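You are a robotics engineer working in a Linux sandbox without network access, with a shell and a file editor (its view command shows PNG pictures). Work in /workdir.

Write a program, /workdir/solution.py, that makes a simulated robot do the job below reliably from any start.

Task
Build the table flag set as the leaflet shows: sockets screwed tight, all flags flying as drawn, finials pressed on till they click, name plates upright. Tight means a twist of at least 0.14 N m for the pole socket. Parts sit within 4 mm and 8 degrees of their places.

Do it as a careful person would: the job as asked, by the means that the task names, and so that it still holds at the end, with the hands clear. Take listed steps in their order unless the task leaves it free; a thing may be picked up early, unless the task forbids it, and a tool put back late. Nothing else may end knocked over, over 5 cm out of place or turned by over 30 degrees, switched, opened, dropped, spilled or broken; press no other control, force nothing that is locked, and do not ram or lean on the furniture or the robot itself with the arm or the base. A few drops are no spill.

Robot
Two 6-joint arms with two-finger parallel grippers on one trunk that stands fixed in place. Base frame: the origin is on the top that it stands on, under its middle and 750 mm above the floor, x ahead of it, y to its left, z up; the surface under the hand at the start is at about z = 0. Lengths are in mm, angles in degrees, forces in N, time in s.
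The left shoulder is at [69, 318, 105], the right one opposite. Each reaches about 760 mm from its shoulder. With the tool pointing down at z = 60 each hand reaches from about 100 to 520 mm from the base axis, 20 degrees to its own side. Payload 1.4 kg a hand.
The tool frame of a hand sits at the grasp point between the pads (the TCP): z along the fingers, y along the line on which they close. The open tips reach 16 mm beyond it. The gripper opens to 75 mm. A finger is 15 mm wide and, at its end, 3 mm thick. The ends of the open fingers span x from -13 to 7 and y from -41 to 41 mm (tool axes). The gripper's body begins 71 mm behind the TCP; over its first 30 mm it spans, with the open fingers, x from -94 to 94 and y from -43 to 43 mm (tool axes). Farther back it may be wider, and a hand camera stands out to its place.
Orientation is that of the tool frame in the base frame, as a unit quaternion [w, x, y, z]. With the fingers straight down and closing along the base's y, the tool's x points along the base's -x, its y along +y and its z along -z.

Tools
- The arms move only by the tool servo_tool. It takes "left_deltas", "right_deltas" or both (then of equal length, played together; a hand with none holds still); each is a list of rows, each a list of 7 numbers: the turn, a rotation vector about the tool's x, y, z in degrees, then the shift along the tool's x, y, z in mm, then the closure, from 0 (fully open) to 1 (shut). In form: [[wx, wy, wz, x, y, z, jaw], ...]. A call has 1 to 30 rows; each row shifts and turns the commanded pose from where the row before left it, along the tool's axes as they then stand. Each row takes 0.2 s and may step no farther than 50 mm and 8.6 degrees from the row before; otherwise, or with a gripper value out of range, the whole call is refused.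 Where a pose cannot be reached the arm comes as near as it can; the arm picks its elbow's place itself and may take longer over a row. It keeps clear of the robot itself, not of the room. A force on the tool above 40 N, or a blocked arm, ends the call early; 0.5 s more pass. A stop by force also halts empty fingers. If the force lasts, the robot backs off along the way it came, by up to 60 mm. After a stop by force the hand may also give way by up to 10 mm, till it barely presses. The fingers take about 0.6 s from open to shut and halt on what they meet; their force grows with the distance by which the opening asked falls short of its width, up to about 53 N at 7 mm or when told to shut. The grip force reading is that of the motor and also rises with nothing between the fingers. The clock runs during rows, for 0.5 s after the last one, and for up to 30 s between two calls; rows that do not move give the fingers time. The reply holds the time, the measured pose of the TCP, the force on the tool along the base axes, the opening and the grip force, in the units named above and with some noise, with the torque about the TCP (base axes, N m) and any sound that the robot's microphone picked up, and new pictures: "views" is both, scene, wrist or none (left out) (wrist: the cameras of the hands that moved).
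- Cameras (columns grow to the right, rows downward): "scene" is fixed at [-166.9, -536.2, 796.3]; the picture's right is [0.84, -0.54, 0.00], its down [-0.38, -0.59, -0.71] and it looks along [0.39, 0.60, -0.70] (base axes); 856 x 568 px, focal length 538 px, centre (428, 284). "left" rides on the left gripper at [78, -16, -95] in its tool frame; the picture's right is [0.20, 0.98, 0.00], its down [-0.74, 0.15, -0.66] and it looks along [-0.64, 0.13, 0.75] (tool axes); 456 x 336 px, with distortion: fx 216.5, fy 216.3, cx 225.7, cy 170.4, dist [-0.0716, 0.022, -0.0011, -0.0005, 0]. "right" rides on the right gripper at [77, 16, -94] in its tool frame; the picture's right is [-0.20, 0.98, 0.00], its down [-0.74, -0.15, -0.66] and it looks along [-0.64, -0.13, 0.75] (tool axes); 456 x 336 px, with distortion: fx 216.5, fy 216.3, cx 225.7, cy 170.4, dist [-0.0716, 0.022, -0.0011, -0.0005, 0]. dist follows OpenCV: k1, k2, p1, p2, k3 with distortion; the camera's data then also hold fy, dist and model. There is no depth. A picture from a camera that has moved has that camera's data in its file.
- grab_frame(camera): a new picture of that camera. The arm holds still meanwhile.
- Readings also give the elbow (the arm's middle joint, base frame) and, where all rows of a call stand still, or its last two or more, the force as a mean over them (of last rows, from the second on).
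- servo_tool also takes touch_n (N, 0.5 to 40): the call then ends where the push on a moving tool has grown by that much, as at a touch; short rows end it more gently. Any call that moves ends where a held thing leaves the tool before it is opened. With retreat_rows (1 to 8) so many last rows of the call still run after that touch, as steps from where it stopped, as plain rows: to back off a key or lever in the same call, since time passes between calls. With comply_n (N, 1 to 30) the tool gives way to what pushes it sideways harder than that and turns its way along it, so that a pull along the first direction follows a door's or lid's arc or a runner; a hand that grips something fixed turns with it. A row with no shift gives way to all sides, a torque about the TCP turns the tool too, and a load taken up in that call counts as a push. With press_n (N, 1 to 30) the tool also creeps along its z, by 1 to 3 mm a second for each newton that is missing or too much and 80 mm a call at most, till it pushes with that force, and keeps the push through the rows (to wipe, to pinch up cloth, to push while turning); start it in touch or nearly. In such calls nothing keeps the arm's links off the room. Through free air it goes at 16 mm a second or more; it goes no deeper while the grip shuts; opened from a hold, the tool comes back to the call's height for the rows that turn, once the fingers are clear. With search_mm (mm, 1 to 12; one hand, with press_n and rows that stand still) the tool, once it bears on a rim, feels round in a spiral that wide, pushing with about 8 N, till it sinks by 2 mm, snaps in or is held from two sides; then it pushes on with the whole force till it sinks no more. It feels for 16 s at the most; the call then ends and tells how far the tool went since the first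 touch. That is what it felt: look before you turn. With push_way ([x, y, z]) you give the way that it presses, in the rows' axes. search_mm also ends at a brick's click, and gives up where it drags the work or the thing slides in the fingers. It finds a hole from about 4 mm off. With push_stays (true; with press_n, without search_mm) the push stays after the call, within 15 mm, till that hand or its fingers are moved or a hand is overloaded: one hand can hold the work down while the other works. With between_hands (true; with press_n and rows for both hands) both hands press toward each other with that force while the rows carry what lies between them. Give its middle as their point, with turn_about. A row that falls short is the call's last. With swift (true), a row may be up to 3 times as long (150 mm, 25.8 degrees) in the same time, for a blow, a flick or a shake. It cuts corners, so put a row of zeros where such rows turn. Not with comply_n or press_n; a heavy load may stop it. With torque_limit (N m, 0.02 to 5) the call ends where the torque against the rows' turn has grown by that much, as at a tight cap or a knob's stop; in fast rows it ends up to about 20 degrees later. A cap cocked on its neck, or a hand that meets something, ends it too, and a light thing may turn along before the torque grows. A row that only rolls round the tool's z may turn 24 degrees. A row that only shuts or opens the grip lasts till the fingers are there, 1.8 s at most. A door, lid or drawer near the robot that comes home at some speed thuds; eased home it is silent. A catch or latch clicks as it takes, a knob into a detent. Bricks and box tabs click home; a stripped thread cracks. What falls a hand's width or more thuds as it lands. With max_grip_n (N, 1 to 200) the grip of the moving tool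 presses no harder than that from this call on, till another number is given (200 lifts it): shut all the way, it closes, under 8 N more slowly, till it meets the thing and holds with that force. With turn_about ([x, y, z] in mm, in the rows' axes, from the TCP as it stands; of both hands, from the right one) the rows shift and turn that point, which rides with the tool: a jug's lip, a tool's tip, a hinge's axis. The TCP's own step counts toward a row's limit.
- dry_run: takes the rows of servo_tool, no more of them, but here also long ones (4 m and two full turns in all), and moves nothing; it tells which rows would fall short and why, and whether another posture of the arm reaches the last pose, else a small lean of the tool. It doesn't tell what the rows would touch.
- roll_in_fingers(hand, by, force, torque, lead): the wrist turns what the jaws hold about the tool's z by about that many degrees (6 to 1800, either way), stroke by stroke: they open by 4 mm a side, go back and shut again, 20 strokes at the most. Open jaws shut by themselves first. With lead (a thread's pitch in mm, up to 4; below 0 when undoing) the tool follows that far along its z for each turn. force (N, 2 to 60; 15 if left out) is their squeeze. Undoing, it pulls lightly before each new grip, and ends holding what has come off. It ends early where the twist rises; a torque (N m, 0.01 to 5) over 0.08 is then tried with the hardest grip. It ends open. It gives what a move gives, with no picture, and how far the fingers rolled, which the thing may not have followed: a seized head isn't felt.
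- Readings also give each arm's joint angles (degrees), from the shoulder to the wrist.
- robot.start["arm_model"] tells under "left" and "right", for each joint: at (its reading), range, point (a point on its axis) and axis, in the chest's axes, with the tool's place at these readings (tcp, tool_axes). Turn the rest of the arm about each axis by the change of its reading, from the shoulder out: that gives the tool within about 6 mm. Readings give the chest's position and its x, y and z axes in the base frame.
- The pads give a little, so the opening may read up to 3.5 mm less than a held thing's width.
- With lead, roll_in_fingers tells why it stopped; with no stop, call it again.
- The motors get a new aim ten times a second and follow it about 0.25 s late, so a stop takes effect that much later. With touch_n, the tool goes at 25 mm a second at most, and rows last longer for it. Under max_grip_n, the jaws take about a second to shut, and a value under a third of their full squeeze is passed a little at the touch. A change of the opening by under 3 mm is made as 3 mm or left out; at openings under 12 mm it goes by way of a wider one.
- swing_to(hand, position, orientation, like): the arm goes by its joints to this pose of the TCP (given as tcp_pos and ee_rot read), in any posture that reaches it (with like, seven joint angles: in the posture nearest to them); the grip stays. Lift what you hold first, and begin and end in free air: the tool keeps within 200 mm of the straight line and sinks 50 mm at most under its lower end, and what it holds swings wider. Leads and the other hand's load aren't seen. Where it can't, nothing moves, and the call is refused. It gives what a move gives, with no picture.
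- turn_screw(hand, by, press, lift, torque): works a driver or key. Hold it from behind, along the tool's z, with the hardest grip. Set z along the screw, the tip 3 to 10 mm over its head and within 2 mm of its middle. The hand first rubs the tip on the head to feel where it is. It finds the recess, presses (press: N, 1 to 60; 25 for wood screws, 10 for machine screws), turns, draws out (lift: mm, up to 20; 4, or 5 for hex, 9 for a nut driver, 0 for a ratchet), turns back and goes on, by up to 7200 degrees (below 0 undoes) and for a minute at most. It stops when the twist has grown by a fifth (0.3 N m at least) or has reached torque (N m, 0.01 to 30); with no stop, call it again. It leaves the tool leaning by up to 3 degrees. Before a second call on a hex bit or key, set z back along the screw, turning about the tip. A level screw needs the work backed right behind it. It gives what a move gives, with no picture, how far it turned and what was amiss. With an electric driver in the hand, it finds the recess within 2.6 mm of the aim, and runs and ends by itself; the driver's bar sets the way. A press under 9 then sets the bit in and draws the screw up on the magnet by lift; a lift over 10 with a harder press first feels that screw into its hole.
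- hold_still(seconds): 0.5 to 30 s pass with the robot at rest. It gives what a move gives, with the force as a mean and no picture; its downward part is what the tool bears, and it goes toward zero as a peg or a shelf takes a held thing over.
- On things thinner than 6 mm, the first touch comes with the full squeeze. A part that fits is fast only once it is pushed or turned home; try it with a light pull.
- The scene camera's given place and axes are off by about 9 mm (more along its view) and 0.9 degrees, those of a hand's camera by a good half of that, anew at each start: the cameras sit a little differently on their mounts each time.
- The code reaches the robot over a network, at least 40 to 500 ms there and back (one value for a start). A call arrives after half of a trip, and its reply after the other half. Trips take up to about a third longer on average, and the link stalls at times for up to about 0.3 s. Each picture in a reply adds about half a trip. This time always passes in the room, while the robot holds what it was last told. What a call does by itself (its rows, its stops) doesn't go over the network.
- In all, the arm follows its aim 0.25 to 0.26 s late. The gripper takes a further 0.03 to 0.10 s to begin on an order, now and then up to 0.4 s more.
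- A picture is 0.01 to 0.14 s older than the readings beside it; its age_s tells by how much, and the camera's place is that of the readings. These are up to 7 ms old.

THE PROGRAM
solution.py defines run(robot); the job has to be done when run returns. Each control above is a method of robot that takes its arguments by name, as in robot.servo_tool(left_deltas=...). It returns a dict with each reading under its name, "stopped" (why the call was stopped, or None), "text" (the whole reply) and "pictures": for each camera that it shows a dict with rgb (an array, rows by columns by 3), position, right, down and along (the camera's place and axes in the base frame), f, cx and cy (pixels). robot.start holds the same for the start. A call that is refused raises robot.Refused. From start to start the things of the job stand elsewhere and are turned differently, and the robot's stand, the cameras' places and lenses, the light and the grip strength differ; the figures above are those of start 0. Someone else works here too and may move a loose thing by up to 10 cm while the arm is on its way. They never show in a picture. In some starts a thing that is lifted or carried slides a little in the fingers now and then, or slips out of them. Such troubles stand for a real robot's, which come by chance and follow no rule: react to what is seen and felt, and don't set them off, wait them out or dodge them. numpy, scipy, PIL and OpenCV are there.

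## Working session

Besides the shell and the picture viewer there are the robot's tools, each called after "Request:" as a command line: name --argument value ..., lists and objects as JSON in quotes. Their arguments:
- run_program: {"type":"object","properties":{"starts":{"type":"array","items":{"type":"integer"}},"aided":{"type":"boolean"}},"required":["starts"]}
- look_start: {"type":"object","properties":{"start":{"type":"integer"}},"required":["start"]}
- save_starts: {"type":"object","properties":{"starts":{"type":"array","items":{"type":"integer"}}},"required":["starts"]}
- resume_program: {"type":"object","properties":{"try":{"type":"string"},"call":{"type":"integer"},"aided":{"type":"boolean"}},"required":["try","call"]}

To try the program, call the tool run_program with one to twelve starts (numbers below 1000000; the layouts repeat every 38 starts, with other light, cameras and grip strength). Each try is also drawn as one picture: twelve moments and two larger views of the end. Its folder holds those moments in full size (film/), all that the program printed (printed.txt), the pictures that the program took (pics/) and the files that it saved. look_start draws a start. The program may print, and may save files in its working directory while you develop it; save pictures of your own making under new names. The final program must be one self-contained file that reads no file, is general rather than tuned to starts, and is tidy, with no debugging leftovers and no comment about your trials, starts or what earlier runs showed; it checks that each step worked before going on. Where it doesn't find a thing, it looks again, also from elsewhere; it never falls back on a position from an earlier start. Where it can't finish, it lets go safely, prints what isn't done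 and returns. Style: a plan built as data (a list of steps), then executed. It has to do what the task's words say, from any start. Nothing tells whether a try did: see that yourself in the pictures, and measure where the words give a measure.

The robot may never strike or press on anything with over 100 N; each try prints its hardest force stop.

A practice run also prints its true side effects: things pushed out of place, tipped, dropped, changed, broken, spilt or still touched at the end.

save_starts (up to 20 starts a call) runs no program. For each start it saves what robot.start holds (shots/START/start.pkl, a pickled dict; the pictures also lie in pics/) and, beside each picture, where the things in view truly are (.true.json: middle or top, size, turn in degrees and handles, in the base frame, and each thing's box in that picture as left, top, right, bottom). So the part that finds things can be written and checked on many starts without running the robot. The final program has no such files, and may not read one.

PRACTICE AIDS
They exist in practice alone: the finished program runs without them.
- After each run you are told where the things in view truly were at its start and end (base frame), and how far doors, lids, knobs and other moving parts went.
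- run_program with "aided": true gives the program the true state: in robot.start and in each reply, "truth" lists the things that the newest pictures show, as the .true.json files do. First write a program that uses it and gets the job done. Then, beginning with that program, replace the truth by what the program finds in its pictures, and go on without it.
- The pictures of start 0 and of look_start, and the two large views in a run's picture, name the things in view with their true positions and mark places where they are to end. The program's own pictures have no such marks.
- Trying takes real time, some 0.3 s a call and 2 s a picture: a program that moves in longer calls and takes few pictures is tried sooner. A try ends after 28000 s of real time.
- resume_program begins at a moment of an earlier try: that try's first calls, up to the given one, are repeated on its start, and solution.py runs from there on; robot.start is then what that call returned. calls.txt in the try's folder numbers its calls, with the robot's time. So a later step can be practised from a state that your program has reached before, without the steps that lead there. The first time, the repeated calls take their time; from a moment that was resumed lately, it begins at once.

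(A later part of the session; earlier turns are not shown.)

```bash
cd /workdir && cat src/g_planning.py src/h_parts.py src/h_search.py
```

```text
# ---------------------------------------------------------------- keeping clear

FAR = 30.0  # clearances beyond this all count the same
TRAVEL_MARGIN = 14.0
JOINT_WEIGHTS = np.array([1.3, 1.3, 1.1, 1, 1, 0.9])


def gap_to_things(balls, things):
    """For each set of balls (..., n, 4), the least gap to the table and the things."""
    flat = balls.reshape(-1, 4)
    gaps = np.minimum(flat[:, 2] - flat[:, 3], FAR)
    lows, highs = (flat[:, :3] - flat[:, 3:] - FAR).T.copy(), (flat[:, :3] + flat[:, 3:] + FAR).T.copy()
    low_all, high_all = lows.min(1), highs.max(1)
    for thing in things:
        low, high = thing.bounds()
        if (low < high_all).all() and (high > low_all).all():
            near = np.flatnonzero(np.all([(lows[k] < high[k]) & (highs[k] > low[k]) for k in range(3)], 0))
            if len(near):
                gaps[near] = np.minimum(gaps[near], thing.distance(flat[near, :3]) - flat[near, 3])
    return gaps.reshape(balls.shape[:-1]).min(-1)


def gap_between(some, others):
    apart = length(some[..., :, None, :3] - others[..., None, :, :3]) - some[..., :, None, 3] - others[..., None, :, 3]
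    return apart.min((-1, -2))


class Space:
    """The room that one arm has: things stand in it, and the other arm keeps still in the given posture."""

    def __init__(self, arm, things, other, other_joints, hand):
        self.arm, self.things, self.hand = arm, things, hand
        rough = other.hand(other.width)[2 * len(FINGER_BALLS) - 1:]
        self.other = np.concatenate([other.body(other_joints), moved_balls(other.frames(other_joints)[6], np.concatenate([rough, FINGER_HULL]))])

    def clearance(self, q):
        q = np.atleast_2d(q)
        if len(q) > 400:
            return np.concatenate([self.clearance(part) for part in np.array_split(q, len(q) // 300 + 1)])
        tool, body = self.arm.frames(q)[:, 6], self.arm.body(q)
        hand = moved_balls(tool, self.hand)
        gaps = gap_to_things(np.concatenate([hand, body[:, 4:]], 1), self.things)
        rough = np.concatenate([hand[:, 2 * len(FINGER_BALLS)::2], hand[:, 2 * len(FINGER_BALLS) + len(HAND_BALLS)][:, None],
                                moved_balls(tool, FINGER_HULL)], 1)
        gaps = np.minimum(gaps, gap_between(rough, body[:, :12]) - 4)
        return np.minimum(gaps, gap_between(np.concatenate([rough, body[:, 6:]], 1), self.other) - 10)

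    def route(self, start, goal):
        """Postures through which the arm gets from start to goal in straight lines of its joints, or None."""
        ends = np.array([start, goal])
        end_tools, end_gaps = self.arm.frames(ends)[:, 6], self.clearance(ends)

        def slack(q):
            tools = self.arm.frames(q)[:, 6]
            away = length(tools[:, None, :3, 3] - end_tools[:, :3, 3]) + 50 * length(tools[:, None, :3, Z] - end_tools[:, :3, Z])
            return self.clearance(q) - np.minimum(TRAVEL_MARGIN, (end_gaps - 1.5 + 0.12 * away).min(1))

        def open_way(a, b):
            return slack(np.linspace(a, b, int(np.abs(a - b).max() / 1.6) + 3)).min() >= 0

        if open_way(start, goal):
            return [goal]
        rng = np.random.default_rng(0)
        for count in (60, 220):
            rises = [nudge(tool, np.r_[back * -tool[:3, Z] + up * UP, 0, 0, 0]) for tool in end_tools
                     for back, up in ((0, 35), (0, 80), (0, 140), (40, 0), (90, 0), (40, 60), (90, 120))]
            share = rng.choice([0, 1, 0.5, 0.25, 0.75], (count, 1))
            strewn = start + share * (goal - start) + rng.normal(size=(count, 6)) * rng.choice([6, 14, 28], (count, 1)) - (0, 12, 0, 6, 0, 0)
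            stops = np.concatenate([np.nan_to_num(self.arm.solve(np.array(rises)), nan=999), strewn])
            stops = stops[length(stops) < 900]
            stops = np.clip(stops, JOINT_LOW + self.arm.build.zero + 3, JOINT_HIGH + self.arm.build.zero - 3)
            stops = np.concatenate([ends, stops[slack(stops) >= 1]])
            costs, checked = length((stops[:, None] - stops) * JOINT_WEIGHTS) + 25, set()
            costs[0, 1] = costs[1, 0] = 0
            for _ in range(count):
                previous = csgraph.dijkstra(costs, indices=0, return_predecessors=True)[1]
                if previous[1] < 0:
                    break
                chain = [1]
                while chain[-1]:
                    chain.append(previous[chain[-1]])
                for a, b in zip(chain, chain[1:]):
                    if (a, b) not in checked and not open_way(stops[a], stops[b]):
                        costs[a, b] = costs[b, a] = 0
                        break
                    checked.add((a, b))
                else:
                    return list(stops[chain[-2::-1]])
        return None


# ---------------------------------------------------------------- the set's parts
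# A part's frame sits at the middle of its foot, z up. The base's x runs to the right as the leaflet shows it.

BASE_TOP, STUD_TOP, SLOT_TOP, BOARD_TOP, HOLDER_TOP = 18.0, 31.0, 28.0, 8.0, 34.0
STUDS = ((-135, 18), (-30, 18), (75, 18))
SLOTS = ((-95, -30), (110, -30))
HOLDERS = ((-60, 70), (0, 70), (60, 70))
RACKS = ((0, -90), (0, -55))
BASE = Kind("base", [box((-164.4, 164.4), (-44.4, 44.4), (0.8, BASE_TOP), "mahogany")]
            + [lathe([(BASE_TOP, 2.7), (STUD_TOP, 2.7)], "steel", at) for at in STUDS]
            + [box((x - 48.4, x + 48.4), (y - 6.7, y + 6.7), (BASE_TOP, SLOT_TOP), "brass") for x, y in SLOTS], ("mahogany", "brass"))
SLAB = box((-99.4, 99.4), (-109.6, 109.6), (0, BOARD_TOP), "wood")
BOARD = Kind("board", [SLAB], ("wood",))
POLE_BOARD = Kind("pole board", [SLAB] + [lathe([(BOARD_TOP, 10), (HOLDER_TOP, 10)], None, at) for at in HOLDERS], ("wood",))
FLAG_BOARD = Kind("flag board", [SLAB] + [lathe([(BOARD_TOP, 4), (33, 4)], None, (x, 83)) for x in (-60, 0, 60)]
                  + [box((x - 50, x + 50), (y - 7, y + 7), (BOARD_TOP, 18)) for x, y in RACKS], ("wood",))
SOCKET = Kind("socket", [lathe([(0, 13.5), (14, 13.5)], "brass"), lathe([(14, 8.65), (38, 8.65)], "brass")],
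              ("brass",), ((0, 0), (0, 101), (0, 180)), [rim(38.05, 8.6), rim(38.15, 4.2), rim(-0.05, 13.4), rim(-0.15, 3), rim(14.05, 13.4)])
FINIAL = Kind("finial", [lathe([(0, 7.15), (9, 7.2), (12, 7.75), (15, 7.6), (18, 6.2), (27.5, 0.3)], "brass")],
              ("brass",), ((0, 0), (0, 86), (0, 106)), [rim(-0.05, 7.1), rim(-0.15, 4.3)])
POLE = Kind("pole", [lathe([(0, 3.85), (157, 3.85), (158, 3.1)], "steel"), lathe([(78.6, 6.4), (82.8, 6.4)], "steel")])


def flag(name, bands, emblem=None):
    """A flag from its bands as (bottom, top, colour) and its emblem as (x, z, half width, half height, colour)."""
    solids = [lathe([(0, 7.3), (60, 7.3)], "pale")] + [box((7, 90.8), (-0.6, 0.6), band[:2], band[2]) for band in bands]
    if emblem:
        x, z, wide, high, colour = emblem
        solids.append(Solid([(x + wide * np.cos(a), y, z + high * np.sin(a)) for a in np.radians(range(0, 360, 30)) for y in (-0.7, 0.7)], colour))
    return Kind(name, solids, tuple(dict.fromkeys(solid.colour for solid in solids[1:] + solids[:1])), ((0, 0), (90, 0), (-90, 0)))


FLAGS = (flag("Chinese flag", [(2, 58, "red")], (21, 44.5, 5, 5, "brass")),
         flag("office flag", [(10.5, 58, "blue"), (6.5, 10.5, "brass"), (2, 6.5, "blue")], (48.5, 36, 17, 14, "pale")),
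         flag("German flag", [(20.7, 39.3, "red"), (2, 20.7, "brass"), (39.3, 58, "black")]))
PLATES = (Kind("China plate", [box((-44.7, 44.7), (-1.9, 1.9), (0, 34.2), "brass")], ("brass",)),
          Kind("Germany plate", [box((-44.7, 44.7), (-1.9, 1.9), (0, 34.2), "steel")]))

HEAP = Solid([(15 + long * np.cos(a), wide * np.sin(a), z) for z, long, wide in ((45, 135, 100), (95, 120, 90), (150, 60, 50))
              for a in np.radians(range(0, 360, 30))])
TRAY = Kind("laundry tray", [box((-145.5, 145.5), (-109.5, 109.5), (0, 61), "grey"), HEAP])
LEAFLET = Kind("leaflet", [box((-230, 230), (0, 325), (-25, 3))])


# ---------------------------------------------------------------- finding things

SHOWY = (BASE, SOCKET, FINIAL, TRAY, *FLAGS, *PLATES)


def best_views(views, point, radius, count):
    """Views that show much of a ball round a point, from near and from different sides."""
    ball = point + radius * np.array([(0, 0, 0), (1, 0, 0), (-1, 0, 0), (0, 1, 0), (0, -1, 0), (0, 0, 0.3)])
    ways = np.array([view.camera[:3, 3] - point for view in views])
    worth, chosen = np.array([view.shows(ball) for view in views]) / (length(ways) + radius), []
    least = 0.2 * worth.max()
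    while len(chosen) < count and worth.max() > least:
        chosen.append(worth.argmax())
        worth *= 1 - 0.4 * ramp(unit(ways) @ unit(ways[chosen[-1]]), 0.9, 1)
        worth[chosen[-1]] = 0
    return [views[k] for k in chosen]


def colour_spots(views, colour, height, width, low, high):
    """The places at that height, best first, where the views agree on a patch of the colour up to that wide."""
    step = max(2.5, width / 12)
    points = np.dstack(np.broadcast_arrays(*np.meshgrid(np.arange(low[0], high[0], step), np.arange(low[1], high[1], step)), float(height)))
    total, voters = 0, 1e-3
    for view in views:
        weight = (200 / (length(points - view.camera[:3, 3]) + 50)) ** 3
        votes, say = view.votes(colour, view.pixels(points))
        total, voters = total + weight * votes, voters + weight * say
    share = cv2.GaussianBlur(np.float32(ramp(total / voters, -0.6, 0.8) * (voters > 0.03)), (0, 0), width / step / 3.5)
    patch = cv2.morphologyEx(share, cv2.MORPH_TOPHAT, np.ones((int(3 * width / step) | 1,) * 2, np.uint8))
    peaks = (patch >= cv2.dilate(patch, np.ones((int(width / step) | 1,) * 2, np.uint8))) & (patch > 0.04)
    return points[peaks][np.argsort(-patch[peaks])]


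def agreement(kind, poses, views, stride=1):
    """For each pose, how well the views show the kind's colours where its surface would be; about 1 at best."""
    total, weights = 0, 1e-9
    for view in views:
        to_camera, votes, voters, whole = inverse(view.camera) @ poses, 0, 0, 1e-9
        for colour, skin in kind.skin.items():
            local, normals = carry(to_camera, skin[::stride, :3]), skin[::stride, 3:] @ np.swapaxes(to_camera[:, :3, :3], 1, 2)
            facing = np.maximum(-np.einsum("nij,nij->ni", normals, local), 0) / length(local) * stride / kind.area
            vote, say = view.votes(colour, to_pixels(local))
            votes, voters, whole = votes + (facing * vote).sum(1), voters + (facing * say).sum(1), whole + facing.sum(1)
        weight = 200 / length(view.camera[:3, 3] - poses[:, :3, 3].mean(0))
        total = total + weight * np.maximum(votes, -0.3 * voters)
        weights = weights + weight * (0.2 * whole + 0.8 * voters) * (0.8 + 0.2 / whole)
    return total / weights


def rough_poses(kind, spot, views):
    """A few resting poses near a spot that go best with the colours in the views, and the best one's agreement."""
    reach = kind.size.max()
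    steps = np.linspace(-0.35, 0.35, 3 if reach < 50 else 6) * min(reach, 120)
    x, y, z, yaw, rest = grid(steps, steps, (0, BOARD_TOP)[:1 + (reach < 150)], np.arange(0, 360, 20 if reach < 50 else 12), range(len(kind.rests)))
    poses = shift(spot[0] + x, spot[1] + y, z) @ turn(Z, yaw) @ kind.rests[rest]
    hopeful = np.argsort(-agreement(kind, poses, views[:4], stride=4 if reach < 50 else 12))[:400]
    poses, groups = poses[hopeful], (rest * 4 + yaw // 90)[hopeful]
    scores = agreement(kind, poses, views, stride=2)
    order = np.argsort(-scores)
    return scores.max(), poses[order[np.sort(np.unique(groups[order], return_index=True)[1])[:6]]]


def match_colours(kind, poses, views):
    """The best three of the poses, each moved about till it goes best with the colours in the views."""
    reach, tilts, rng = kind.size.max(), 0.6 * (len(kind.rests) > 1), np.random.default_rng(0)
    spread = np.r_[np.array([1, 1, max(tilts, 0.15)]) * min(reach / 7, 12), np.array([tilts, tilts, 1]) * min(12, 900 / reach)]
    poses = poses @ shift(*kind.middle)
    for count, scale in zip(np.linspace(6, 3, 12).astype(int), np.geomspace(1, 0.08, 12)):
        poses = poses[:count]
        moves = rng.normal(size=(len(poses), 30, 6)) * (rng.random((len(poses), 30, 6)) < 0.5) * spread * scale
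        moves[:, 0] = 0
        tried = nudge(poses[:, None], moves)
        tried[..., 2, 3] -= np.minimum(carry(tried, kind.corners - kind.middle)[..., 2].min(-1) + 3, 0)
        scores = agreement(kind, tried.reshape(-1, 4, 4) @ shift(*-kind.middle), views, 1 + (scale > 0.3)).reshape(len(poses), -1)
        poses = tried[np.arange(len(poses)), scores.argmax(1)][np.argsort(-scores.max(1))]
    return poses @ shift(*-kind.middle)


def fit_thing(kind, start, views, others, slack=None, reaches=(7, 4, 3, 2), pivot=None):
    """The thing with its outline fitted to the views, scored from 0 to about 1 by edges and colours."""
    slack = (5, 5, 5) + (min(15, 800 / kind.size.max()),) * 3 if slack is None else slack
    near = [other for other in others if other.distance(carry(start, [kind.middle]))[0] < 200 and other.kind is not LEAFLET]
    blockers = [piece for other in near for piece in other.pieces()]
    fit = fit_outline(kind.drawn, start, views, slack, blockers, reaches, pivot=kind.middle if pivot is None else pivot)
    colours = agreement(kind, fit.pose[None], views)[0] if kind.colours else fit.support
    return Thing(kind, fit.pose, float(np.sqrt(fit.support * max(colours, 0.01)) * ramp(fit.count, 0, 30)), fit.support if fit.count > 12 else np.nan)


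def right_way_round(thing, views, others):
    """The best of the poses in which a thing with much the same outline could be lying."""
    if thing.kind in FLAGS:
        flips = [shift(49, 0, 30) @ turn(axis, 180) @ shift(-49, 0, -30) for axis in (X, Y, Z)]
    elif thing.kind in (BASE, BOARD):
        flips = [turn(Z, 180 if thing.kind is BASE else 90)]
    else:
        flips = [shift(*thing.kind.middle) @ turn(X, 180) @ shift(*-thing.kind.middle)]
    return max([thing] + [fit_thing(thing.kind, thing.pose @ flip, views, others) for flip in flips], key=lambda other: other.score)


def search(kind, views, low, high, others, count=1):
    """Things of a kind that the views show between two corners of the table, the likeliest first; the others are known."""
    reach = kind.size.max()
    views = [view.without([other for other in others if other.kind in SHOWY]) for view in views]
    heights, seeds, found = carry(kind.rests, [kind.middle])[:, 0, 2] + BOARD_TOP / 2, [], []
    for height in (heights.min(), heights.max()) if np.ptp(heights) > 10 else (heights.mean(),):
        for colour in kind.colours[:1 + (kind is FLAGS[2])]:
            for spot in colour_spots(views, colour, height, 0.6 * reach, low, high)[:2 * count + 2]:
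                near = best_views(views, spot, 0.3 * reach, 6 if reach < 50 else 9)
                if near:
                    seeds.append((*rough_poses(kind, spot, near), near))
    for score, poses, near in sorted(seeds, key=lambda seed: -seed[0])[:2 * count + 1]:
        if score > 0 and all(thing.score < 0.6 or thing.distance(carry(poses[0], [kind.middle]))[0] > 4 for thing in found):
            best = max((fit_thing(kind, start, near, others) for start in match_colours(kind, poses, near)), key=lambda thing: thing.score)
            found.append(right_way_round(best, near, others))
    found.sort(key=lambda thing: -thing.score)
    return [thing for k, thing in enumerate(found) if all(length(thing.middle() - better.middle()) > 0.4 * reach for better in found[:k])][:count]


def find_tray(views):
    """The tray of laundry, if there is one: its heap shows by its colour, its walls by their edges."""
    for spot in colour_spots(views, "brass", 95, 170, (60, -900), (800, 900))[:1]:
        near, heap = best_views(views, spot, 100, 9), [(HEAP, shift(spot[0] - 10, spot[1] + 15))]
        fits = [fit_outline(TRAY.solids[:1], shift(spot[0] + x, spot[1] + y), near, (20, 20, 2, 0.3, 0.3, 5), heap, (12, 8, 5, 3, 2))
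                for x, y in zip(*grid((-15, 5, 25), (0, 20, 40)))]
        yield Thing(TRAY, max(fits, key=lambda fit: fit.support).pose)


def find_leaflet(points):
    """The leaflet, as the steep plane that holds most of the matched points beyond the work."""
    points = points[(points[:, 2] > 15) & (points[:, 2] < 400) & (points[:, 0] > 330) & (points[:, 0] < 800) & (np.abs(points[:, 1]) < 650)]
    if len(points) < 30:
        return
    a, b, c = points[np.random.default_rng(0).integers(len(points), size=(3, 3000))]
    normals = unit(np.cross(b - a, c - a))
    on = (np.abs(points @ normals.T - (normals * a).sum(1)) < 4) & (np.abs(normals[:, 2]) < 0.7) & (length(normals) > 0.5)
    points = points[on[:, on.sum(0).argmax()]]
    middle = points.mean(0)
    front = np.linalg.svd(points - middle, full_matrices=False)[2][2]
    front *= -np.sign(front[0])
    across = unit(np.cross(UP, front))
    up = np.cross(front, across)
    along = (points - middle) @ across
    along = along[np.abs(along - np.median(along)) < 300]
    yield Thing(LEAFLET, pose(np.column_stack([across, up, front]), middle + across * np.percentile(along, (2, 98)).mean() - up * middle[2] / up[2]))


def bare_table(views):
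    """Points of the table within easy reach where the views show nothing but its top."""
    points = np.dstack(np.broadcast_arrays(*np.meshgrid(np.arange(130, 440, 10), np.arange(-480, 480, 10)), 0.0))
    votes, voters = np.sum([view.votes("pale", view.pixels(points)) for view in views], 0)
    bare = cv2.erode(np.uint8(votes > -0.3 * voters), np.ones((5, 5), np.uint8))
    return points[::2, ::2][bare[::2, ::2] > 0]


def levelling(flat_things):
    """The change of frame that puts the feet of these things on z = 0."""
    feet = np.concatenate([carry(thing.pose, np.column_stack(grid((-1, 1), (-1, 1), [0])) * thing.kind.size * 0.4) for thing in flat_things])
    slope_x, slope_y, height = np.linalg.lstsq(np.column_stack([feet[:, :2], np.ones(len(feet))]), feet[:, 2], rcond=None)[0]
    return twist((0, 0, -height, -np.degrees(slope_y), np.degrees(slope_x), 0))
```

```bash
cd /workdir && cat src/i_cell.py src/j_moves.py src/k_stock.py
```

```text
# ---------------------------------------------------------------- the work cell

# Joint angles of the left arm; the right arm takes them mirrored.
PARKED = (30, -25, 85, 70, 0, 0)
SURVEY = ((42, -41, 109, 82, 9, 39), (63, -22, 107, 71, -5, 91), (2, -12, 104, 81, -37, 80), (-57, -21, 107, 74, -23, 103),
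          (-35, 22, 62, 62, 15, 35), (-35, -25, 105, 75, 0, -15), (-66, 34, 34, 76, -41, -102), (-50, 1, 121, -13, -29, -101),
          (-62, -3, 92, 60, -6, -100), (-56, -33, 105, 79, -2, -93), (0, -35, 105, 80, 0, 0), (5, 5, 80, 66, -8, -30),
          (9, -11, 102, 80, 34, -104), (70, -16, 111, 72, 46, -97))
MAST = obstacle("mast", [Solid([(x + dx, y, z) for x, z in ((0, 0), (0, 80), (-330, 620)) for dx in (-45, 45) for y in (-45, 45)])])
FEET = [obstacle("arm foot", [box((-40, 40), (-102, 102), (0, 20))], shift(60, 300 * side)) for side in SIDES.values()]
UNSEEN = obstacle("room not yet seen", [box((215, 600), (130, 900), (0, 185)), box((140, 600), (-900, 900), (0, 120)),
                                     Solid([(x, y, z) for y in (-500, 600) for x, z in ((455, 0), (540, 330), (800, 0), (800, 330))])])


def mirrored(posture, side):
    return np.array(posture, float) * (side, 1, 1, 1, side, side)


class Cell:
    """Both arms and what is known to stand around them."""

    def __init__(self, robot):
        self.robot = robot
        self.arms = [Arm(robot, name) for name in SIDES]
        self.things = [MAST, *FEET, UNSEEN]
        self.busy, self.views, self.bare = None, [], None
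        self.mounted = {}  # the parts that are on the base, by their kind and place
        self.rng = np.random.default_rng(1)

    def other(self, arm):
        return self.arms[1 - self.arms.index(arm)]

    def space(self, arm, hand=None, skip=()):
        """The arm's room once the other arm is parked, unless that one is busy where it is."""
        other = self.other(arm)
        things = [thing for thing in self.things if thing not in skip and thing is not arm.held and thing is not other.held]
        posture = other.joints if other is self.busy else mirrored(PARKED, other.side)
        return Space(arm, things, other, posture, arm.hand(max(arm.width, arm.opening)) if hand is None else hand)

    def holder(self, thing):
        return next((arm for arm in self.arms if arm.held is thing), None)

    def all(self, *kinds):
        return [thing for thing in self.things if thing.kind in kinds]

    @property
    def base(self):
        return self.all(BASE)[0]

    def loose(self, kind):
        """The parts of a kind that are not yet on the base, a held one first."""
        return sorted((thing for thing in self.all(kind) if thing not in self.mounted.values()), key=lambda thing: not self.holder(thing))

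    def others(self, *but):
        return [thing for thing in self.things if thing not in but and thing is not UNSEEN]

    def park(self, arm):
        posture = mirrored(PARKED, arm.side)
        if np.abs(arm.joints - posture).max() > 7:
            other, space = self.other(arm), self.space(arm)
            self.take_route(arm, Space(arm, space.things, other, other.joints, space.hand), posture)

    def go(self, arm, posture, opening=None):
        """Takes an arm to a posture through free air; the fingers go to the opening on the way."""
        if self.other(arm) is not self.busy:
            self.park(self.other(arm))
        space = self.space(arm, None if opening is None else arm.hand(max(opening, arm.width)))
        self.take_route(arm, space, posture, opening)

    def take_route(self, arm, space, posture, opening=None):
        stops = space.route(arm.joints, posture)
        if stops is None:
            raise Trouble(f"the {arm.name} arm finds no free way")
        if not arm.aim_known and space.clearance(arm.joints)[0] > 8:
            arm.renew_aim()
        arm.opening = arm.opening if opening is None else opening
        arm.travel(stops)
        if not arm.aim_known and space.clearance(arm.joints)[0] > 8:
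            arm.renew_aim()
            arm.travel([posture])

    def rise(self, arm):
        """Takes an arm straight up out of whatever stands round it, before anything has been seen."""
        start = arm.tool
        outward = np.cross(unit((start[:3, 3] - arm.build.root[:3, 3]) * (1, 1, 0)), UP)
        tools = np.array([nudge(start, np.r_[(z - start[2, 3]) * UP, outward * np.interp(z, (start[2, 3], 145, 250), (0, 3, 36))])
                          for z in np.linspace(start[2, 3], 250, 9)[1:]])
        path = arm.solve(tools)
        arm.opening = OPENING
        arm.follow(path[np.isfinite(path).all(1)])
        arm.renew_aim()

    def calibrate(self):
        """Looks round with both hands, finds how the arms truly stand, and gives the points of the room that were matched."""
        for arm in self.arms:
            self.rise(arm)
        views = []
        for arm in self.arms:
            own = []
            for posture in SURVEY:
                self.go(arm, mirrored(posture, arm.side))
                own.append(arm.look())
            arm.build = Build(arm.side, find_mount(arm.side, own))
            for view in own:
                arm.place_view(view)
            views += own
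        builds, points, miss = fit_builds([arm.build for arm in self.arms], views)
        print(f"arms calibrated on {len(points)} points, {miss:.2f} pixels off")
        for arm, build in zip(self.arms, builds):
            arm.build = build
            arm.gains = table_gains([arm.place_view(view) for view in views if view.side == arm.side])
        self.views = views
        self.change_frame(np.eye(4))
        return points

    def change_frame(self, change, things=()):
        for arm in self.arms:
            arm.build.root = change @ arm.build.root
            for view in self.views:
                if view.side == arm.side:
                    arm.place_view(view)
        for thing in things:
            thing.pose = change @ thing.pose

    def sight_lines(self, eyes, point, skip=()):
        """Which of the eyes have a free line of sight to the point."""
        free, pieces = np.ones(len(eyes), bool), [piece for thing in self.others(*skip) for piece in thing.pieces()]
        if self.busy:
            pieces += gripper_pieces(self.busy.tool, self.busy.width)
            balls = np.concatenate([self.busy.body(self.busy.joints), moved_balls(self.busy.tool, self.busy.hand(0, load=False)[2 * len(FINGER_BALLS):])])
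            for share in np.linspace(0.2, 1, 9):
                free &= (length((point + share * (eyes - point))[:, None] - balls[:, :3]) > balls[:, 3] + 12).all(1)
        for solid, T in pieces:
            start = carry(inverse(T), [point])[0]
            if solid.distance(start) > 1:
                free &= solid.entry(start, carry(inverse(T), eyes) - start) > 1
        return free

    def look_at(self, point, distance, arms=None, skip=(), apart_from=(), square_to=None, elevation=55):
        """A picture of a point from about that distance, from another side than some views, or square to one."""
        choices = []
        for arm in arms or [a for a in self.arms if a is not self.busy]:
            count = 1500
            swing = np.degrees(np.arctan2(*(point - arm.build.root[:3, 3])[1::-1]))
            pitch, tip, roll, out, across, farther = self.rng.uniform((75, -65, -110, -75, -25, 0.85), (205, 65, 110, -35, 25, 1.5), (count, 6)).T
            tools = turn(Z, swing) @ turn(Y, pitch) @ turn(X, tip) @ turn(Z, roll)
            eye = arm.build.camera[:3, 3]
            ways = unit(np.column_stack([out, across * 0.6, np.full(count, 45.0)]) + (45, 0, 0) - eye)
            rays = np.einsum("nij,nj->ni", tools[:, :3, :3], ways)
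            eyes = point - rays * distance * farther[:, None]
            tools[:, :3, 3] = eyes - tools[:, :3, :3] @ eye
            postures = arm.solve(tools)
            costs = (np.abs(postures - arm.joints).max(1) / 60 + 3 * np.abs(farther - 1)
                     + np.abs(np.degrees(np.arcsin(-rays[:, 2])) - elevation) / 25)
            for view in apart_from:
                costs += 4 * ramp(rays @ unit(point - view.camera[:3, 3]), 0.6, 1)
            if square_to is not None:
                costs += 6 * (rays @ unit(point - square_to.camera[:3, 3])) ** 2
            good = np.flatnonzero((arm.leeway(postures) > 3) & self.sight_lines(eyes, point, skip))
            good = good[np.argsort(costs[good])][:250]
            if len(good):
                good = good[self.space(arm).clearance(postures[good]) > TRAVEL_MARGIN]
            choices += [(costs[k], arm, postures[k]) for k in good[:2]]
        for _, arm, posture in sorted(choices, key=lambda choice: choice[0]):
            try:
                self.go(arm, posture)
                return arm.look()
            except Trouble as trouble:
                print(trouble)
        raise Trouble("no camera gets to see the place")


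def table_gains(views):
    """The factors that make the table top neutral grey in one camera's pictures."""
    spots = np.column_stack(grid(np.arange(110, 450, 12), np.arange(-600, 600, 12), [0]))
    colours = np.concatenate([sample(view.rgb, pixels[None])[0] for view in views
                              for pixels in [to_pixels(carry(inverse(view.camera), spots))]]).astype(float)
    colours = colours[(colours.min(1) > 70) & (colours[:, 2] > 0.78 * colours[:, 0])]
    return 150 / np.median(colours, 0)


# ---------------------------------------------------------------- choosing how to hold and move a part

APPROACH = 40.0  # the straight last stretch to a grip, along the fingers
NEEDED = 4.0  # the least room for the hand at its work; the fingertips may come nearer


class Grips:
    """The ways to hold a kind of part: the tool's poses in the part's frame, and what each costs.

    In the given frame, the pads meet the part at (x, 0, height), depth beyond the TCP, and the tool leans by tilt
    from z toward a heading. The fingers are sent press farther, till they touch what the part lies on; a part that
    rolls may turn round its z as they shut."""

    def __init__(self, kind, width, opening, force, cost, xs, heights, headings, tilts, depths, frame=np.eye(4), press=0.0, rolls=False):
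        self.kind, self.width, self.opening, self.force, self.press, self.rolls = kind, width, opening, force, press, rolls
        x, height, tilt, depth = grid(xs, heights, tilts, depths)
        self.tools, self.costs, free = np.zeros((0, 4, 4)), np.zeros(0), None
        for towards in headings:
            tools = frame @ shift(x, 0, height) @ turn(Z, towards) @ turn(Y, 180 - tilt) @ shift(0.3 * (TIP - depth), 0, -depth)
            if free is None or abs(kind.size[X] - kind.size[Y]) > 1:
                free = self.fitting(tools)
            self.tools = np.concatenate([self.tools, tools[free]])
            self.costs = np.concatenate([self.costs, (cost(x, height, tilt, depth) + np.zeros(len(x)))[free]])

    def fitting(self, tools):
        """At which of the tool poses nothing but the pads meets the part."""
        part, free = Thing(self.kind, np.eye(4)), np.ones(len(tools), bool)
        for gap, back in ((self.width, 0), (self.opening, 0), (self.opening, 12), (self.opening, 30)):
            balls = moved_balls(tools[free] @ shift(z=-back), gripper_balls(1, gap))
            room = part.distance(balls[..., :3].reshape(-1, 3)).reshape(balls.shape[:2]) - balls[..., 3]
            free[free] = (room.min(1) > -0.45) & (room[:, 2 * len(FINGER_BALLS):].min(1) > 5)
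        return free


@dataclass
class Move:
    cost: float
    arm: Arm
    grips: Grips
    grasp: np.ndarray
    goal: np.ndarray
    resting: np.ndarray = None  # how the thing will lie, if the goal is only a stop on the table


def work_hand(arm, grips):
    """The gripper's balls as it opens for a grip, shrunk toward the tips by what these may come nearer."""
    balls = arm.hand(grips.opening, load=False)
    balls[:, 3] -= np.interp(balls[:, 2], (-30, 5), (0, NEEDED - 0.3))
    return balls


def reach_costs(arm, tools, rise):
    """What it costs to come near the joints' limits at these tool poses, on the way in and above them."""
    postures = arm.solve(np.array([tools, tools @ shift(z=-APPROACH), shift(z=rise) @ tools]))
    leeway, elbow = arm.leeway(postures).min(0), np.nan_to_num(postures[..., 2]).min(0)
    return np.where((leeway > 2.5) & (elbow > 37), 2 * ramp(leeway, 16, 2) ** 2 + 5 * ramp(elbow, 70, 37) ** 2, np.inf)


def room_costs(space, tools, rise):
    """What it costs to come near the things round about at these tool poses, on the way in and above them."""
    costs = np.zeros(len(tools))
    for T in (tools, tools @ shift(z=-APPROACH / 2), tools @ shift(z=-APPROACH), shift(z=rise / 2) @ tools, shift(z=rise) @ tools):
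        alive = np.flatnonzero(np.isfinite(costs))
        if len(alive):
            room = space.clearance(np.nan_to_num(space.arm.solve(T[alive])))
            costs[alive] = np.maximum(costs[alive], np.where(room > 1.5, 3 * ramp(room, 16, NEEDED) ** 2 + 6 * ramp(room, NEEDED, 1.5), np.inf))
    return costs


def above_table(tools, hand):
    return (tools[:, 2, :3] @ hand[:, :3].T + tools[:, 2, 3:] - hand[:, 3]).min(1) > NEEDED - 1


def cheap_first(items, costs, most):
    order = np.argsort(costs)[:min(most, np.isfinite(costs).sum())]
    return items[order], costs[order]


def pick_options(cell, arm, thing, grips, rise, skip=()):
    """The grips, cheapest first, by which an arm can take a thing and lift it by rise, with their costs."""
    tools, hand = thing.pose @ grips.tools, work_hand(arm, grips)
    alive = np.flatnonzero((np.abs(tools[:, 2, Y]) < 0.55) & (tools[:, 2, Z] < 0.2) & above_table(tools, hand))
    costs = grips.costs[alive] + reach_costs(arm, tools[alive], rise) + 8 * tools[alive, 2, Y] ** 2
    alive, costs = cheap_first(alive, costs, 900)
    alive, costs = cheap_first(alive, costs + room_costs(cell.space(arm, hand, [thing, *skip]), tools[alive], rise), 400)
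    return grips.tools[alive], costs


def cheapest_move(cell, arm, thing, grips, grasps, costs, goals, goal_costs, rise, skip=()):
    """The best pair of one of the grasps and one of the goals, where the thing comes down from rise above it."""
    if not len(grasps) or not len(goals):
        return None
    goal, grasp = grid(np.arange(len(goals)), np.arange(len(grasps)))
    totals = costs[grasp] + (goal_costs + np.zeros(len(goals)))[goal]
    order, space, best = np.argsort(totals, kind="stable"), cell.space(arm, work_hand(arm, grips), [thing, *skip]), None
    for pairs in np.array_split(order, len(order) // 3000 + 1):
        if best is not None and totals[pairs[0]] > best.cost - 0.3:
            break
        pairs = pairs[above_table(goals[goal[pairs]] @ grasps[grasp[pairs]], space.hand)]
        pairs, sums = cheap_first(pairs, totals[pairs] + reach_costs(arm, goals[goal[pairs]] @ grasps[grasp[pairs]], rise), 600)
        for first in range(0, len(pairs), 100):
            if best is not None and sums[first] > best.cost - 0.3:
                break
            batch = pairs[first:first + 100]
            full = sums[first:first + 100] + room_costs(space, goals[goal[batch]] @ grasps[grasp[batch]], rise)
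            if full.min() < (np.inf if best is None else best.cost):
                best = Move(full.min(), arm, grips, grasps[grasp[batch[full.argmin()]]], goals[goal[batch[full.argmin()]]])
    return best


def cheapest(moves):
    return min((move for move in moves if move is not None), key=lambda move: move.cost, default=None)


def all_round(at, step=15):
    """A pose, turned to every heading about its own z."""
    return at @ turn(Z, np.arange(0, 360, step))


def squared_up(T):
    """The pose of a round part, turned about its own z till its y is level and its x points down."""
    return T @ turn(Z, np.degrees(np.arctan2(-T[2, Y], -T[2, X])))


# ---------------------------------------------------------------- taking stock

TABLE = np.array([(0, -750), (580, 750)])
SURE = 0.5  # the score from which a thing counts as found


def look_again(cell, point, views, distance=230):
    """One more view of a point, from a side that the given views don't have, if a camera can get there."""
    try:
        cell.views.append(cell.look_at(point, distance, apart_from=views))
        return cell.views[-1:]
    except Trouble as trouble:
        print(trouble)
        return []


def find_for_sure(cell, kind, count, low, high):
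    """So many things of a kind. Where they don't show clearly, the hands look closer, and then all over the area."""
    spots = [np.array([x, y, 10]) for x in np.linspace(low[0], high[0], 4)[1:-1] for y in np.arange(low[1] + 80, high[1], 160)]
    checked, extra = [], []
    for _ in range(len(spots) + 2 * count + 2):
        found = search(kind, cell.views, low, high, cell.others(), count)
        doubtful = [thing.middle() for thing in found if thing.score < SURE]
        if len(found) == count and not doubtful:
            return found
        fresh = [spot for spot in doubtful if sum(length(spot - old) < 40 for old in checked) < 2] or spots
        if not fresh:
            break
        checked.append(fresh.pop(0))
        extra += look_again(cell, checked[-1], extra[-1:])
    if len(found) < count or found[-1].score < 0.25:
        raise Trouble(f"not every {kind.name} is to be seen")
    return found


def furnish_boards(cell, boards):
    """Tells the two boards apart by what stands on them, and adds them with their poles and plates."""
    def dressed(board, half_turn, kind, loads, places):
        stand = Thing(kind, board.pose @ turn(Z, half_turn), board.score)
        starts = [stand.pose @ shift(x, y, BOARD_TOP) for x, y in places]
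        return [stand] + [fit_thing(load, start, best_views(cell.views, carry(start, [load.middle])[0], 40, 7), [stand], (2,) * 6, (5, 3, 2))
                          for load, start in zip(loads, starts)]

    for kind, loads, places in ((FLAG_BOARD, PLATES, RACKS), (POLE_BOARD, (POLE,) * 3, HOLDERS)):
        board, things = max(((board, dressed(board, half_turn, kind, loads, places)) for board in boards for half_turn in (0, 180)),
                            key=lambda choice: sum(thing.score for thing in choice[1]))
        boards.remove(board)
        cell.things += things


def take_stock(cell):
    """Calibrates the arms, and finds the parts and what stands round them."""
    points = cell.calibrate()
    cell.things += [*find_leaflet(points), *find_tray(cell.views)]
    cell.things += find_for_sure(cell, BASE, 1, *TABLE)
    flags = []
    for _ in FLAGS:
        rest = [kind for kind in FLAGS if kind not in [flag.kind for flag in flags]]
        flags += sorted((flag for kind in rest for flag in search(kind, cell.views, *TABLE, cell.others() + flags)), key=lambda flag: flag.score)[-1:]
    cell.things += flags
    furnish_boards(cell, find_for_sure(cell, BOARD, 2, *TABLE))
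    cell.change_frame(levelling(cell.all(BASE, POLE_BOARD, FLAG_BOARD)), cell.others(MAST, *FEET))
    cell.things.remove(UNSEEN)
    cell.bare = bare_table(cell.views)
    middle = cell.all(POLE_BOARD)[0].pose[:2, 3]
    for kind in (SOCKET, FINIAL):
        cell.things += find_for_sure(cell, kind, 3, middle - 250, middle + 250)
    for kind in FLAGS:
        if not any(flag.score > 0.7 * SURE for flag in cell.all(kind)):
            cell.things = cell.others(*cell.all(kind))
            middle = cell.all(FLAG_BOARD)[0].pose[:2, 3]
            cell.things += find_for_sure(cell, kind, 1, middle - 300, middle + 300)
    cell.views = []
```

```bash
cd /workdir && cat src/l_handling.py src/m_fitting.py
```

```text
# ---------------------------------------------------------------- finding a part again

def look_round(cell, point, distance, count, views=(), **options):
    """The given views of a point and so many more, each from another side."""
    views = list(views)
    for _ in range(count):
        views.append(cell.look_at(point, distance, apart_from=views, **options))
    return views


def locate(cell, thing):
    """Finds a loose thing afresh from near, and gives the views. If it is not where it was, the hands look ever farther round."""
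    kind, others = thing.kind, cell.others(thing)
    for _ in range(3):
        spot, views, reach = thing.middle(), [], 10 + 0.4 * kind.size.max()
        for count in (2, 1):
            views = look_round(cell, spot, 150 + 0.4 * kind.size.max(), count, views, skip=[thing])
            best = max([fit_thing(kind, thing.pose, views, others)] + search(kind, views, spot - reach, spot + reach, others), key=lambda found: found.score)
            print(f"    {kind.name} scores {best.score:.2f}, {length(best.middle() - spot):.1f} mm from where it was, lean {lean(best.pose):.0f}")
            if best.score > SURE:
                break
        if best.score > 0.6 * SURE and length(best.middle() - spot) < 2 * reach:
            thing.pose, thing.score = best.pose, best.score
            return views
        print(f"the {kind.name} is not where it was")
        cell.views = look_round(cell, spot, 290, 2)
        found = search(kind, cell.views + views, spot - 170, spot + 170, others)
        if not found or found[0].score < 0.6 * SURE:
            cell.things = others
            try:
                found = find_for_sure(cell, kind, 1, *TABLE)
            finally:
                cell.things = others + [thing]
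        thing.pose, cell.views = found[0].pose, []
    raise Trouble(f"the {kind.name} doesn't show clearly")


def confirm(cell, thing, view, views):
    """Checks in a new view that a thing is still where the older views showed it, and refines its pose."""
    slack, others = (1.5, 1.5, 1.5, 3, 3, 3), cell.others(thing)
    seen = fit_thing(thing.kind, thing.pose, [view], others, slack, (4, 3, 2))
    before = thing.pose
    if seen.support < 0.3 and seen.score < 0.5 * min(thing.score, SURE):
        raise Trouble(f"the {thing.kind.name} has moved ({seen.score:.2f} {seen.support:.2f})")
    thing.pose = fit_thing(thing.kind, thing.pose, [view, *views], others, slack, (3, 2, 2)).pose
    print(f"    confirmed {seen.score:.2f} {seen.support:.2f}", offset(thing.pose, before))


# ---------------------------------------------------------------- taking and setting down

def gripping(arm):
    return arm.grips.width - 4.5 < arm.width < arm.grips.width + 2.5 if arm.grips.width > 6 else 1.2 < arm.width < arm.grips.width + 2


def check_grip(arm):
    """Looks how the held thing sits between the pads, and gives the picture."""
    view = arm.look().moved(np.eye(4), 0.05)
    if not gripping(arm):
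        raise Trouble(f"the {arm.held.kind.name} is not between the fingers")
    fit_grasp(arm, [view])
    return view


def fit_grasp(arm, views):
    kind, before, rolls = arm.held.kind, inverse(arm.grasp), arm.grips.rolls
    frame = turn(Y, -np.degrees(np.arctan2(before[X, Z], before[Z, Z])))  # y along the closing line, z along the part
    pivot = carry(arm.grasp, [(-2, 0, 7)])[0] * (not rolls, not rolls, 1)
    views = [view.moved(frame @ inverse(arm.tool), view.sway) for view in views]

    def fitted(start, prior, loose=1.0, aside=np.zeros(6)):
        slack = np.array((1.2 * loose, 0.4, 1.2 * loose, 1, 2.5 * loose, 5 if rolls else 1))
        start = nudge(start @ shift(*pivot), aside) @ shift(*-pivot)
        return fit_outline(kind.drawn, start, views, slack, reaches=(4, 3, 2, 2), prior=prior, pivot=pivot)

    start, prior = frame @ before, frame @ inverse(arm.taken)
    if rolls:
        turns = turn(Z, np.arange(-60, 61, 3))
        start = start @ turns[np.argmax(agreement(kind, start @ turns, views) - 0.002 * np.abs(heading(turns)))]
        prior = prior @ turn(Z, heading(inverse(prior) @ start))
    best = fitted(start, prior)
    if best.support < 0.75:
        slid = max((fitted(start, None, 2, np.array((x, 0, z, 0, tilt, 0))) for x, z, tilt in zip(*grid((-4, 0, 4), (-8, -4, 0, 4, 8), (-10, 0, 10)))),
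                   key=lambda fit: fit.support * min(fit.count / max(best.count, 1), 1))
        if slid.support > best.support + 0.12:
            print(f"the {kind.name} has slid in the fingers ({best.support:.2f})")
            best, arm.taken = slid, inverse(slid.pose) @ frame
    print(f"    in hand: width {arm.width:.1f} support {best.support:.2f} n {best.count}", offset(best.pose @ shift(*pivot), frame @ before @ shift(*pivot)), best.spread)
    arm.grasp = twist(untwist(inverse(best.pose) @ frame))
    arm.held.pose = arm.tool @ inverse(arm.grasp)


def side_view(cell, arm, own):
    """A picture of the held part's foot from the other hand, placed by where it shows this hand; none if it gets no such view."""
    other, part = cell.other(arm), arm.held
    cell.busy = arm
    try:
        view = cell.look_at(part.pose[:3, 3], 165, skip=[part], square_to=own, elevation=25)
        cell.park(other)
    except Trouble as trouble:
        print(trouble)
        return []
    finally:
        cell.busy = None
    hand = gripper_pieces(arm.tool, arm.width)
    solids = [Solid(carry(T, solid.corners), solid.colour) for solid, T in hand + part.pieces()]
    fit = fit_outline(solids, np.eye(4), [view], (3, 3, 3, 0.05, 0.05, 0.05), reaches=(8, 5, 3, 2), pivot=part.pose[:3, 3])
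    print(f"    side view {fit.support:.2f} n {fit.count}", fit.pose[:3, 3], "angle", np.degrees(np.arccos(unit(view.camera[:3, 3] - part.pose[:3, 3]) @ unit(own.camera[:3, 3] - part.pose[:3, 3]))))
    view = view.moved(inverse(fit.pose), 0.5)
    view.covers = view.covers + hand
    view.open = np.uint8(255) * view.open_area(2)
    return [view] if fit.support > 0.3 else []


def close_on(arm, thing, grips, grasp):
    """Shuts the fingers on a thing that lies about as planned between them; the pads bring it into their middle."""
    arm.set_opening(0, max_grip_n=grips.force)
    arm.grips = grips
    if not gripping(arm):
        arm.set_opening(grips.opening)
        raise Trouble(f"the fingers missed the {thing.kind.name} ({arm.width:.1f})")
    arm.held, arm.grasp = thing, grasp @ twist(untwist(inverse(thing.pose @ grasp) @ arm.tool) * (1, 0, 1, 0, 1, 0))
    arm.taken = arm.grasp


def let_go(arm):
    arm.held = None
    arm.set_opening(arm.grips.opening)


def withdraw(arm, by=APPROACH):
    arm.glide(arm.tool @ shift(z=-by), 8)


def pick(cell, thing, move, views, rise):
    arm = move.arm
    cell.go(arm, arm.solve(thing.pose @ move.grasp @ shift(z=-APPROACH)), move.grips.opening)
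    confirm(cell, thing, arm.look(), views)
    tool = thing.pose @ move.grasp
    arm.glide(tool @ shift(z=-19), 8)
    arm.line_up(tool @ shift(z=-10), tool[:3, Z], 1.1)
    arm.glide(tool @ shift(z=move.grips.press), 4)
    print("    pick miss", offset(arm.tool, tool))
    close_on(arm, thing, move.grips, move.grasp)
    arm.glide(shift(z=rise) @ arm.tool, 8)
    check_grip(arm)


def set_down(cell, move, rise):
    arm = move.arm
    cell.go(arm, arm.solve(shift(z=rise) @ move.goal @ arm.grasp))
    check_grip(arm)
    tool = move.goal @ arm.grasp
    arm.glide(shift(z=14) @ tool, 8)
    arm.line_up(shift(z=5) @ tool, -UP, 1.5, 2)
    arm.glide(tool, 3)
    print("    set down miss", offset(arm.tool, tool))
    let_go(arm)
    withdraw(arm)


# ---------------------------------------------------------------- getting a part into the right grip

@dataclass
class Errand:
    """A thing that is to get to a goal.

    move(arm, grips, grasps, costs) gives the cheapest Move there, or None. rests are the ways to leave the thing
    on the table between two grips, from the last to the first: its pose, and the leans at which it may be let go."""
    thing: Thing
    grips: tuple
    rise: float
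    move: callable
    rests: tuple = ()


LIFT = 35.0


def holds(cell, errand, thing):
    """The ways in which the thing is held or could be taken, as (arm, grips, grasps, costs)."""
    arm = cell.holder(thing)
    if arm:
        return [(arm, arm.grips, arm.grasp[None], np.zeros(1))]
    rise = errand.rise if thing is errand.thing else LIFT
    options = [(arm, grips, *pick_options(cell, arm, thing, grips, rise, [errand.thing])) for arm in cell.arms for grips in errand.grips]
    return [option for option in options if len(option[2])]


def free_spots(cell, thing):
    """Places on the bare table for a thing, far apart, those with most room and nearest to the base first."""
    room = np.min([other.distance(cell.bare + 5 * UP) for other in cell.others(thing)], 0) - thing.kind.size.max() / 2
    worth = np.minimum(room, 55) - 0.06 * length(cell.bare - cell.base.middle()) - 0.12 * np.abs(cell.bare[:, X] - 290)
    worth[room < 10] = -np.inf
    while np.isfinite(worth.max()):
        spot = cell.bare[worth.argmax()]
        worth[length(cell.bare - spot) < 70] = -np.inf
        yield spot


def resting_moves(cell, thing, options, rest, leans):
    """Moves that leave a thing on the table in a certain way, at one free spot after the other."""
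    upright = lean(rest) < 10 and abs(thing.kind.size[X] - thing.kind.size[Y]) < 1
    for spot in itertools.islice(free_spots(cell, thing), 8):
        for yaws in np.split(np.arange(0, 360, 15), 1 if upright else 4):
            yaw, tilt = grid(yaws, leans)
            goals = shift(*spot) @ turn(Z, yaw) @ turn(Y, tilt) @ rest
            goals[:, 2, 3] += 0.5 - carry(goals, thing.kind.corners)[..., 2].min(1)
            move = cheapest(cheapest_move(cell, arm, thing, grips, grasps, costs, goals, (tilt / 12) ** 2, LIFT)
                            for arm, grips, grasps, costs in options)
            if move:
                move.resting = shift(*spot) @ turn(Z, yaw[np.abs(goals - move.goal).sum((1, 2)).argmin()]) @ rest
                yield move


def next_move(cell, errand, thing, stops):
    """The first move of a cheap way to the goal with at most so many stops on the table, at the cost of the whole way."""
    options = holds(cell, errand, thing)
    found = [cheapest(errand.move(*option) for option in options)]
    for later, (rest, leans) in enumerate(errand.rests[:stops] if options else ()):
        if any(found):
            break
        for move in itertools.islice(resting_moves(cell, errand.thing, options, rest, leans), 8):
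            onward = next_move(cell, errand, Thing(thing.kind, move.resting), later)
            if onward:
                move.cost += onward.cost + 3
                found.append(move)
            if len(found) > (3 if thing is errand.thing else 1):
                break
    return cheapest(found)


def fetch(cell, errand):
    """Gets the thing into a hand, if need be by way of the table, so that it can go to its goal; gives that move."""
    thing = errand.thing
    for _ in range(8):
        holder = cell.holder(thing)
        if not holder:
            views = locate(cell, thing)
            thing.pose = squared_up(thing.pose) if thing.kind in (SOCKET, FINIAL, POLE) else thing.pose
        move = next_move(cell, errand, thing, len(errand.rests))
        if not move:
            raise Trouble(f"no way is found to move the {thing.kind.name}")
        print(f"    move: {move.arm.name} cost {move.cost:.1f} grasp at", move.grasp[:3, 3], f"tilt {180 - lean(move.grasp):.0f} goal", move.goal[:3, 3], f"lean {lean(move.goal):.0f}")
        if not holder:
            pick(cell, thing, move, views, errand.rise)
        elif move.resting is None:
            return move
        else:
            set_down(cell, move, LIFT)
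            thing.pose = move.resting
    raise Trouble(f"the {thing.kind.name} can't be got into a fit grip")


# ---------------------------------------------------------------- bringing a part into its seat

HOVER = 3.0


def seat(cell, place, height):
    return cell.base.pose @ shift(*place, height)


def move_base(cell, to):
    change = twist(untwist(to @ inverse(cell.base.pose)))
    for thing in (cell.base, *cell.mounted.values()):
        thing.pose = change @ thing.pose


def sight(cell, thing, views, point):
    """Sets the base, with all that is on it, or one of its poles to where the views show it near a point."""
    slack = (3, 3, 0.8, 0.15, 0.15, 0.6) if thing.kind is BASE else (2.5, 2.5, 1, 0.6, 0.6, 0.2)
    seen = fit_thing(thing.kind, thing.pose, views, cell.others(thing), slack, (6, 4, 3, 2), carry(inverse(thing.pose), [point])[0])
    print(f"    {thing.kind.name} seen {seen.score:.2f} {seen.support:.2f}", carry(seen.pose @ inverse(thing.pose), [point])[0] - point, offset(seen.pose, thing.pose)[3:])
    if seen.support < 0.35:
        raise Trouble("the base has moved")
    if seen.support > 0 and thing.kind is BASE:
        move_base(cell, seen.pose)
    elif seen.support > 0:
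        thing.pose = seen.pose


def likeliest_spot(misses, capture, sight_line):
    """Where a hole most likely is, from its supposed place, after the part has met its rim at these spots.

    The flatter the camera's line of sight, the less it tells about the distance."""
    steps = np.arange(-8, 8.1, 0.25)
    spots, along = np.dstack(np.meshgrid(steps, steps)), unit(sight_line[:2])
    stretch = np.clip(1.3 * length(sight_line[:2]) / abs(sight_line[Z]), 1, 2.5)
    belief = (1 + (length(spots - (spots @ along)[..., None] * along * (1 - 1 / stretch)) / 2) ** 2) ** -2.5
    for miss in misses:
        belief *= 1 - 0.92 * np.exp(-length((spots - miss) / capture) ** 4)
    return spots.reshape(-1, 2)[cv2.GaussianBlur(belief, (0, 0), sigmaX=2 * capture[0], sigmaY=2 * capture[1]).argmax()]


def insert(cell, move, target, rim, capture, probe):
    """Feels the held part into the hole or onto the pin of a target, whose rim lies that high above the move's goal.

    capture is how far off the part may be along the target's x and y, and probe how far below the rim it is sent.
    On the tops of the poles, and wherever it has missed often, the other hand looks on from the side."""
    arm, part, misses = move.arm, move.arm.held, []
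    at_rim = inverse(target.pose) @ move.goal @ shift(z=rim)

    def tool(height):
        return target.pose @ shift(*aside, height) @ at_rim @ arm.grasp

    def place():
        return (inverse(target.pose) @ part.pose)[:3, 3] - at_rim[:3, 3]

    def line_up(tries):
        arm.line_up(tool(HOVER), -UP, 0.45 * min(capture), tries, inverse(arm.grasp)[:3, 3])

    def take_sight(helped):
        views = [check_grip(arm)]
        views += side_view(cell, arm, views[0]) if helped else []
        if len(views) > 1:
            fit_grasp(arm, views)
            arm.taken = arm.grasp
        sight(cell, target, views, (target.pose @ at_rim)[:3, 3])
        return UP if len(views) > 1 else (inverse(target.pose) @ views[0].camera)[:3, 3] - at_rim[:3, 3]

    aside = np.zeros(2)
    cell.go(arm, arm.postures(tool(HOVER + 14)))
    take_sight(False)
    for attempt in range(12):
        if attempt % 4 == 0:
            aside, misses = np.zeros(2), misses if attempt > 4 else []
            line_up(1)
            sight_line = take_sight(attempt > 0 or target.kind is POLE)
        aside = likeliest_spot(misses, np.array(capture), sight_line)
        line_up(4)
        above = place()
        arm.glide(shift(z=-above[Z] - probe) @ arm.tool, 3)
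        print("    peck", aside, "above", above, "reached", place(), arm.force)
        if place()[Z] < -0.55 * probe:
            return
        misses.append(above[:2])
        arm.glide(tool(HOVER + 6), 5)
    raise Trouble(f"the {part.kind.name} doesn't find its seat")


def push(arm, point, force, rows=4):
    """Bears on a point with a force for a moment, shaking the joints so that all of it comes through."""
    aim = arm.read + arm.push_offset(point, force)
    arm.servo(np.concatenate([np.linspace(arm.aim, aim, rows + 1)[1:], aim + 0.6 * SHAKE]))


def lower(arm, height, within, **options):
    """Slides the held part straight down till it rests at about that height."""
    top = arm.tool
    for _ in range(8):
        left = arm.held.pose[2, 3] - height
        print("    lower", left, offset(arm.tool, top), arm.force, arm.reply[arm.name + "_grasp_force"], arm.width)
        if left < within - 2:
            return
        goal = shift(z=arm.tool[2, 3] - top[2, 3] - min(left + 3, 22)) @ top
        arm.glide(goal, 4, **options)
        if arm.tool[2, 3] - goal[2, 3] > 8:
            break
    if arm.held.pose[2, 3] - height > within:
        raise Trouble(f"the {arm.held.kind.name} sticks on its way down")
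```

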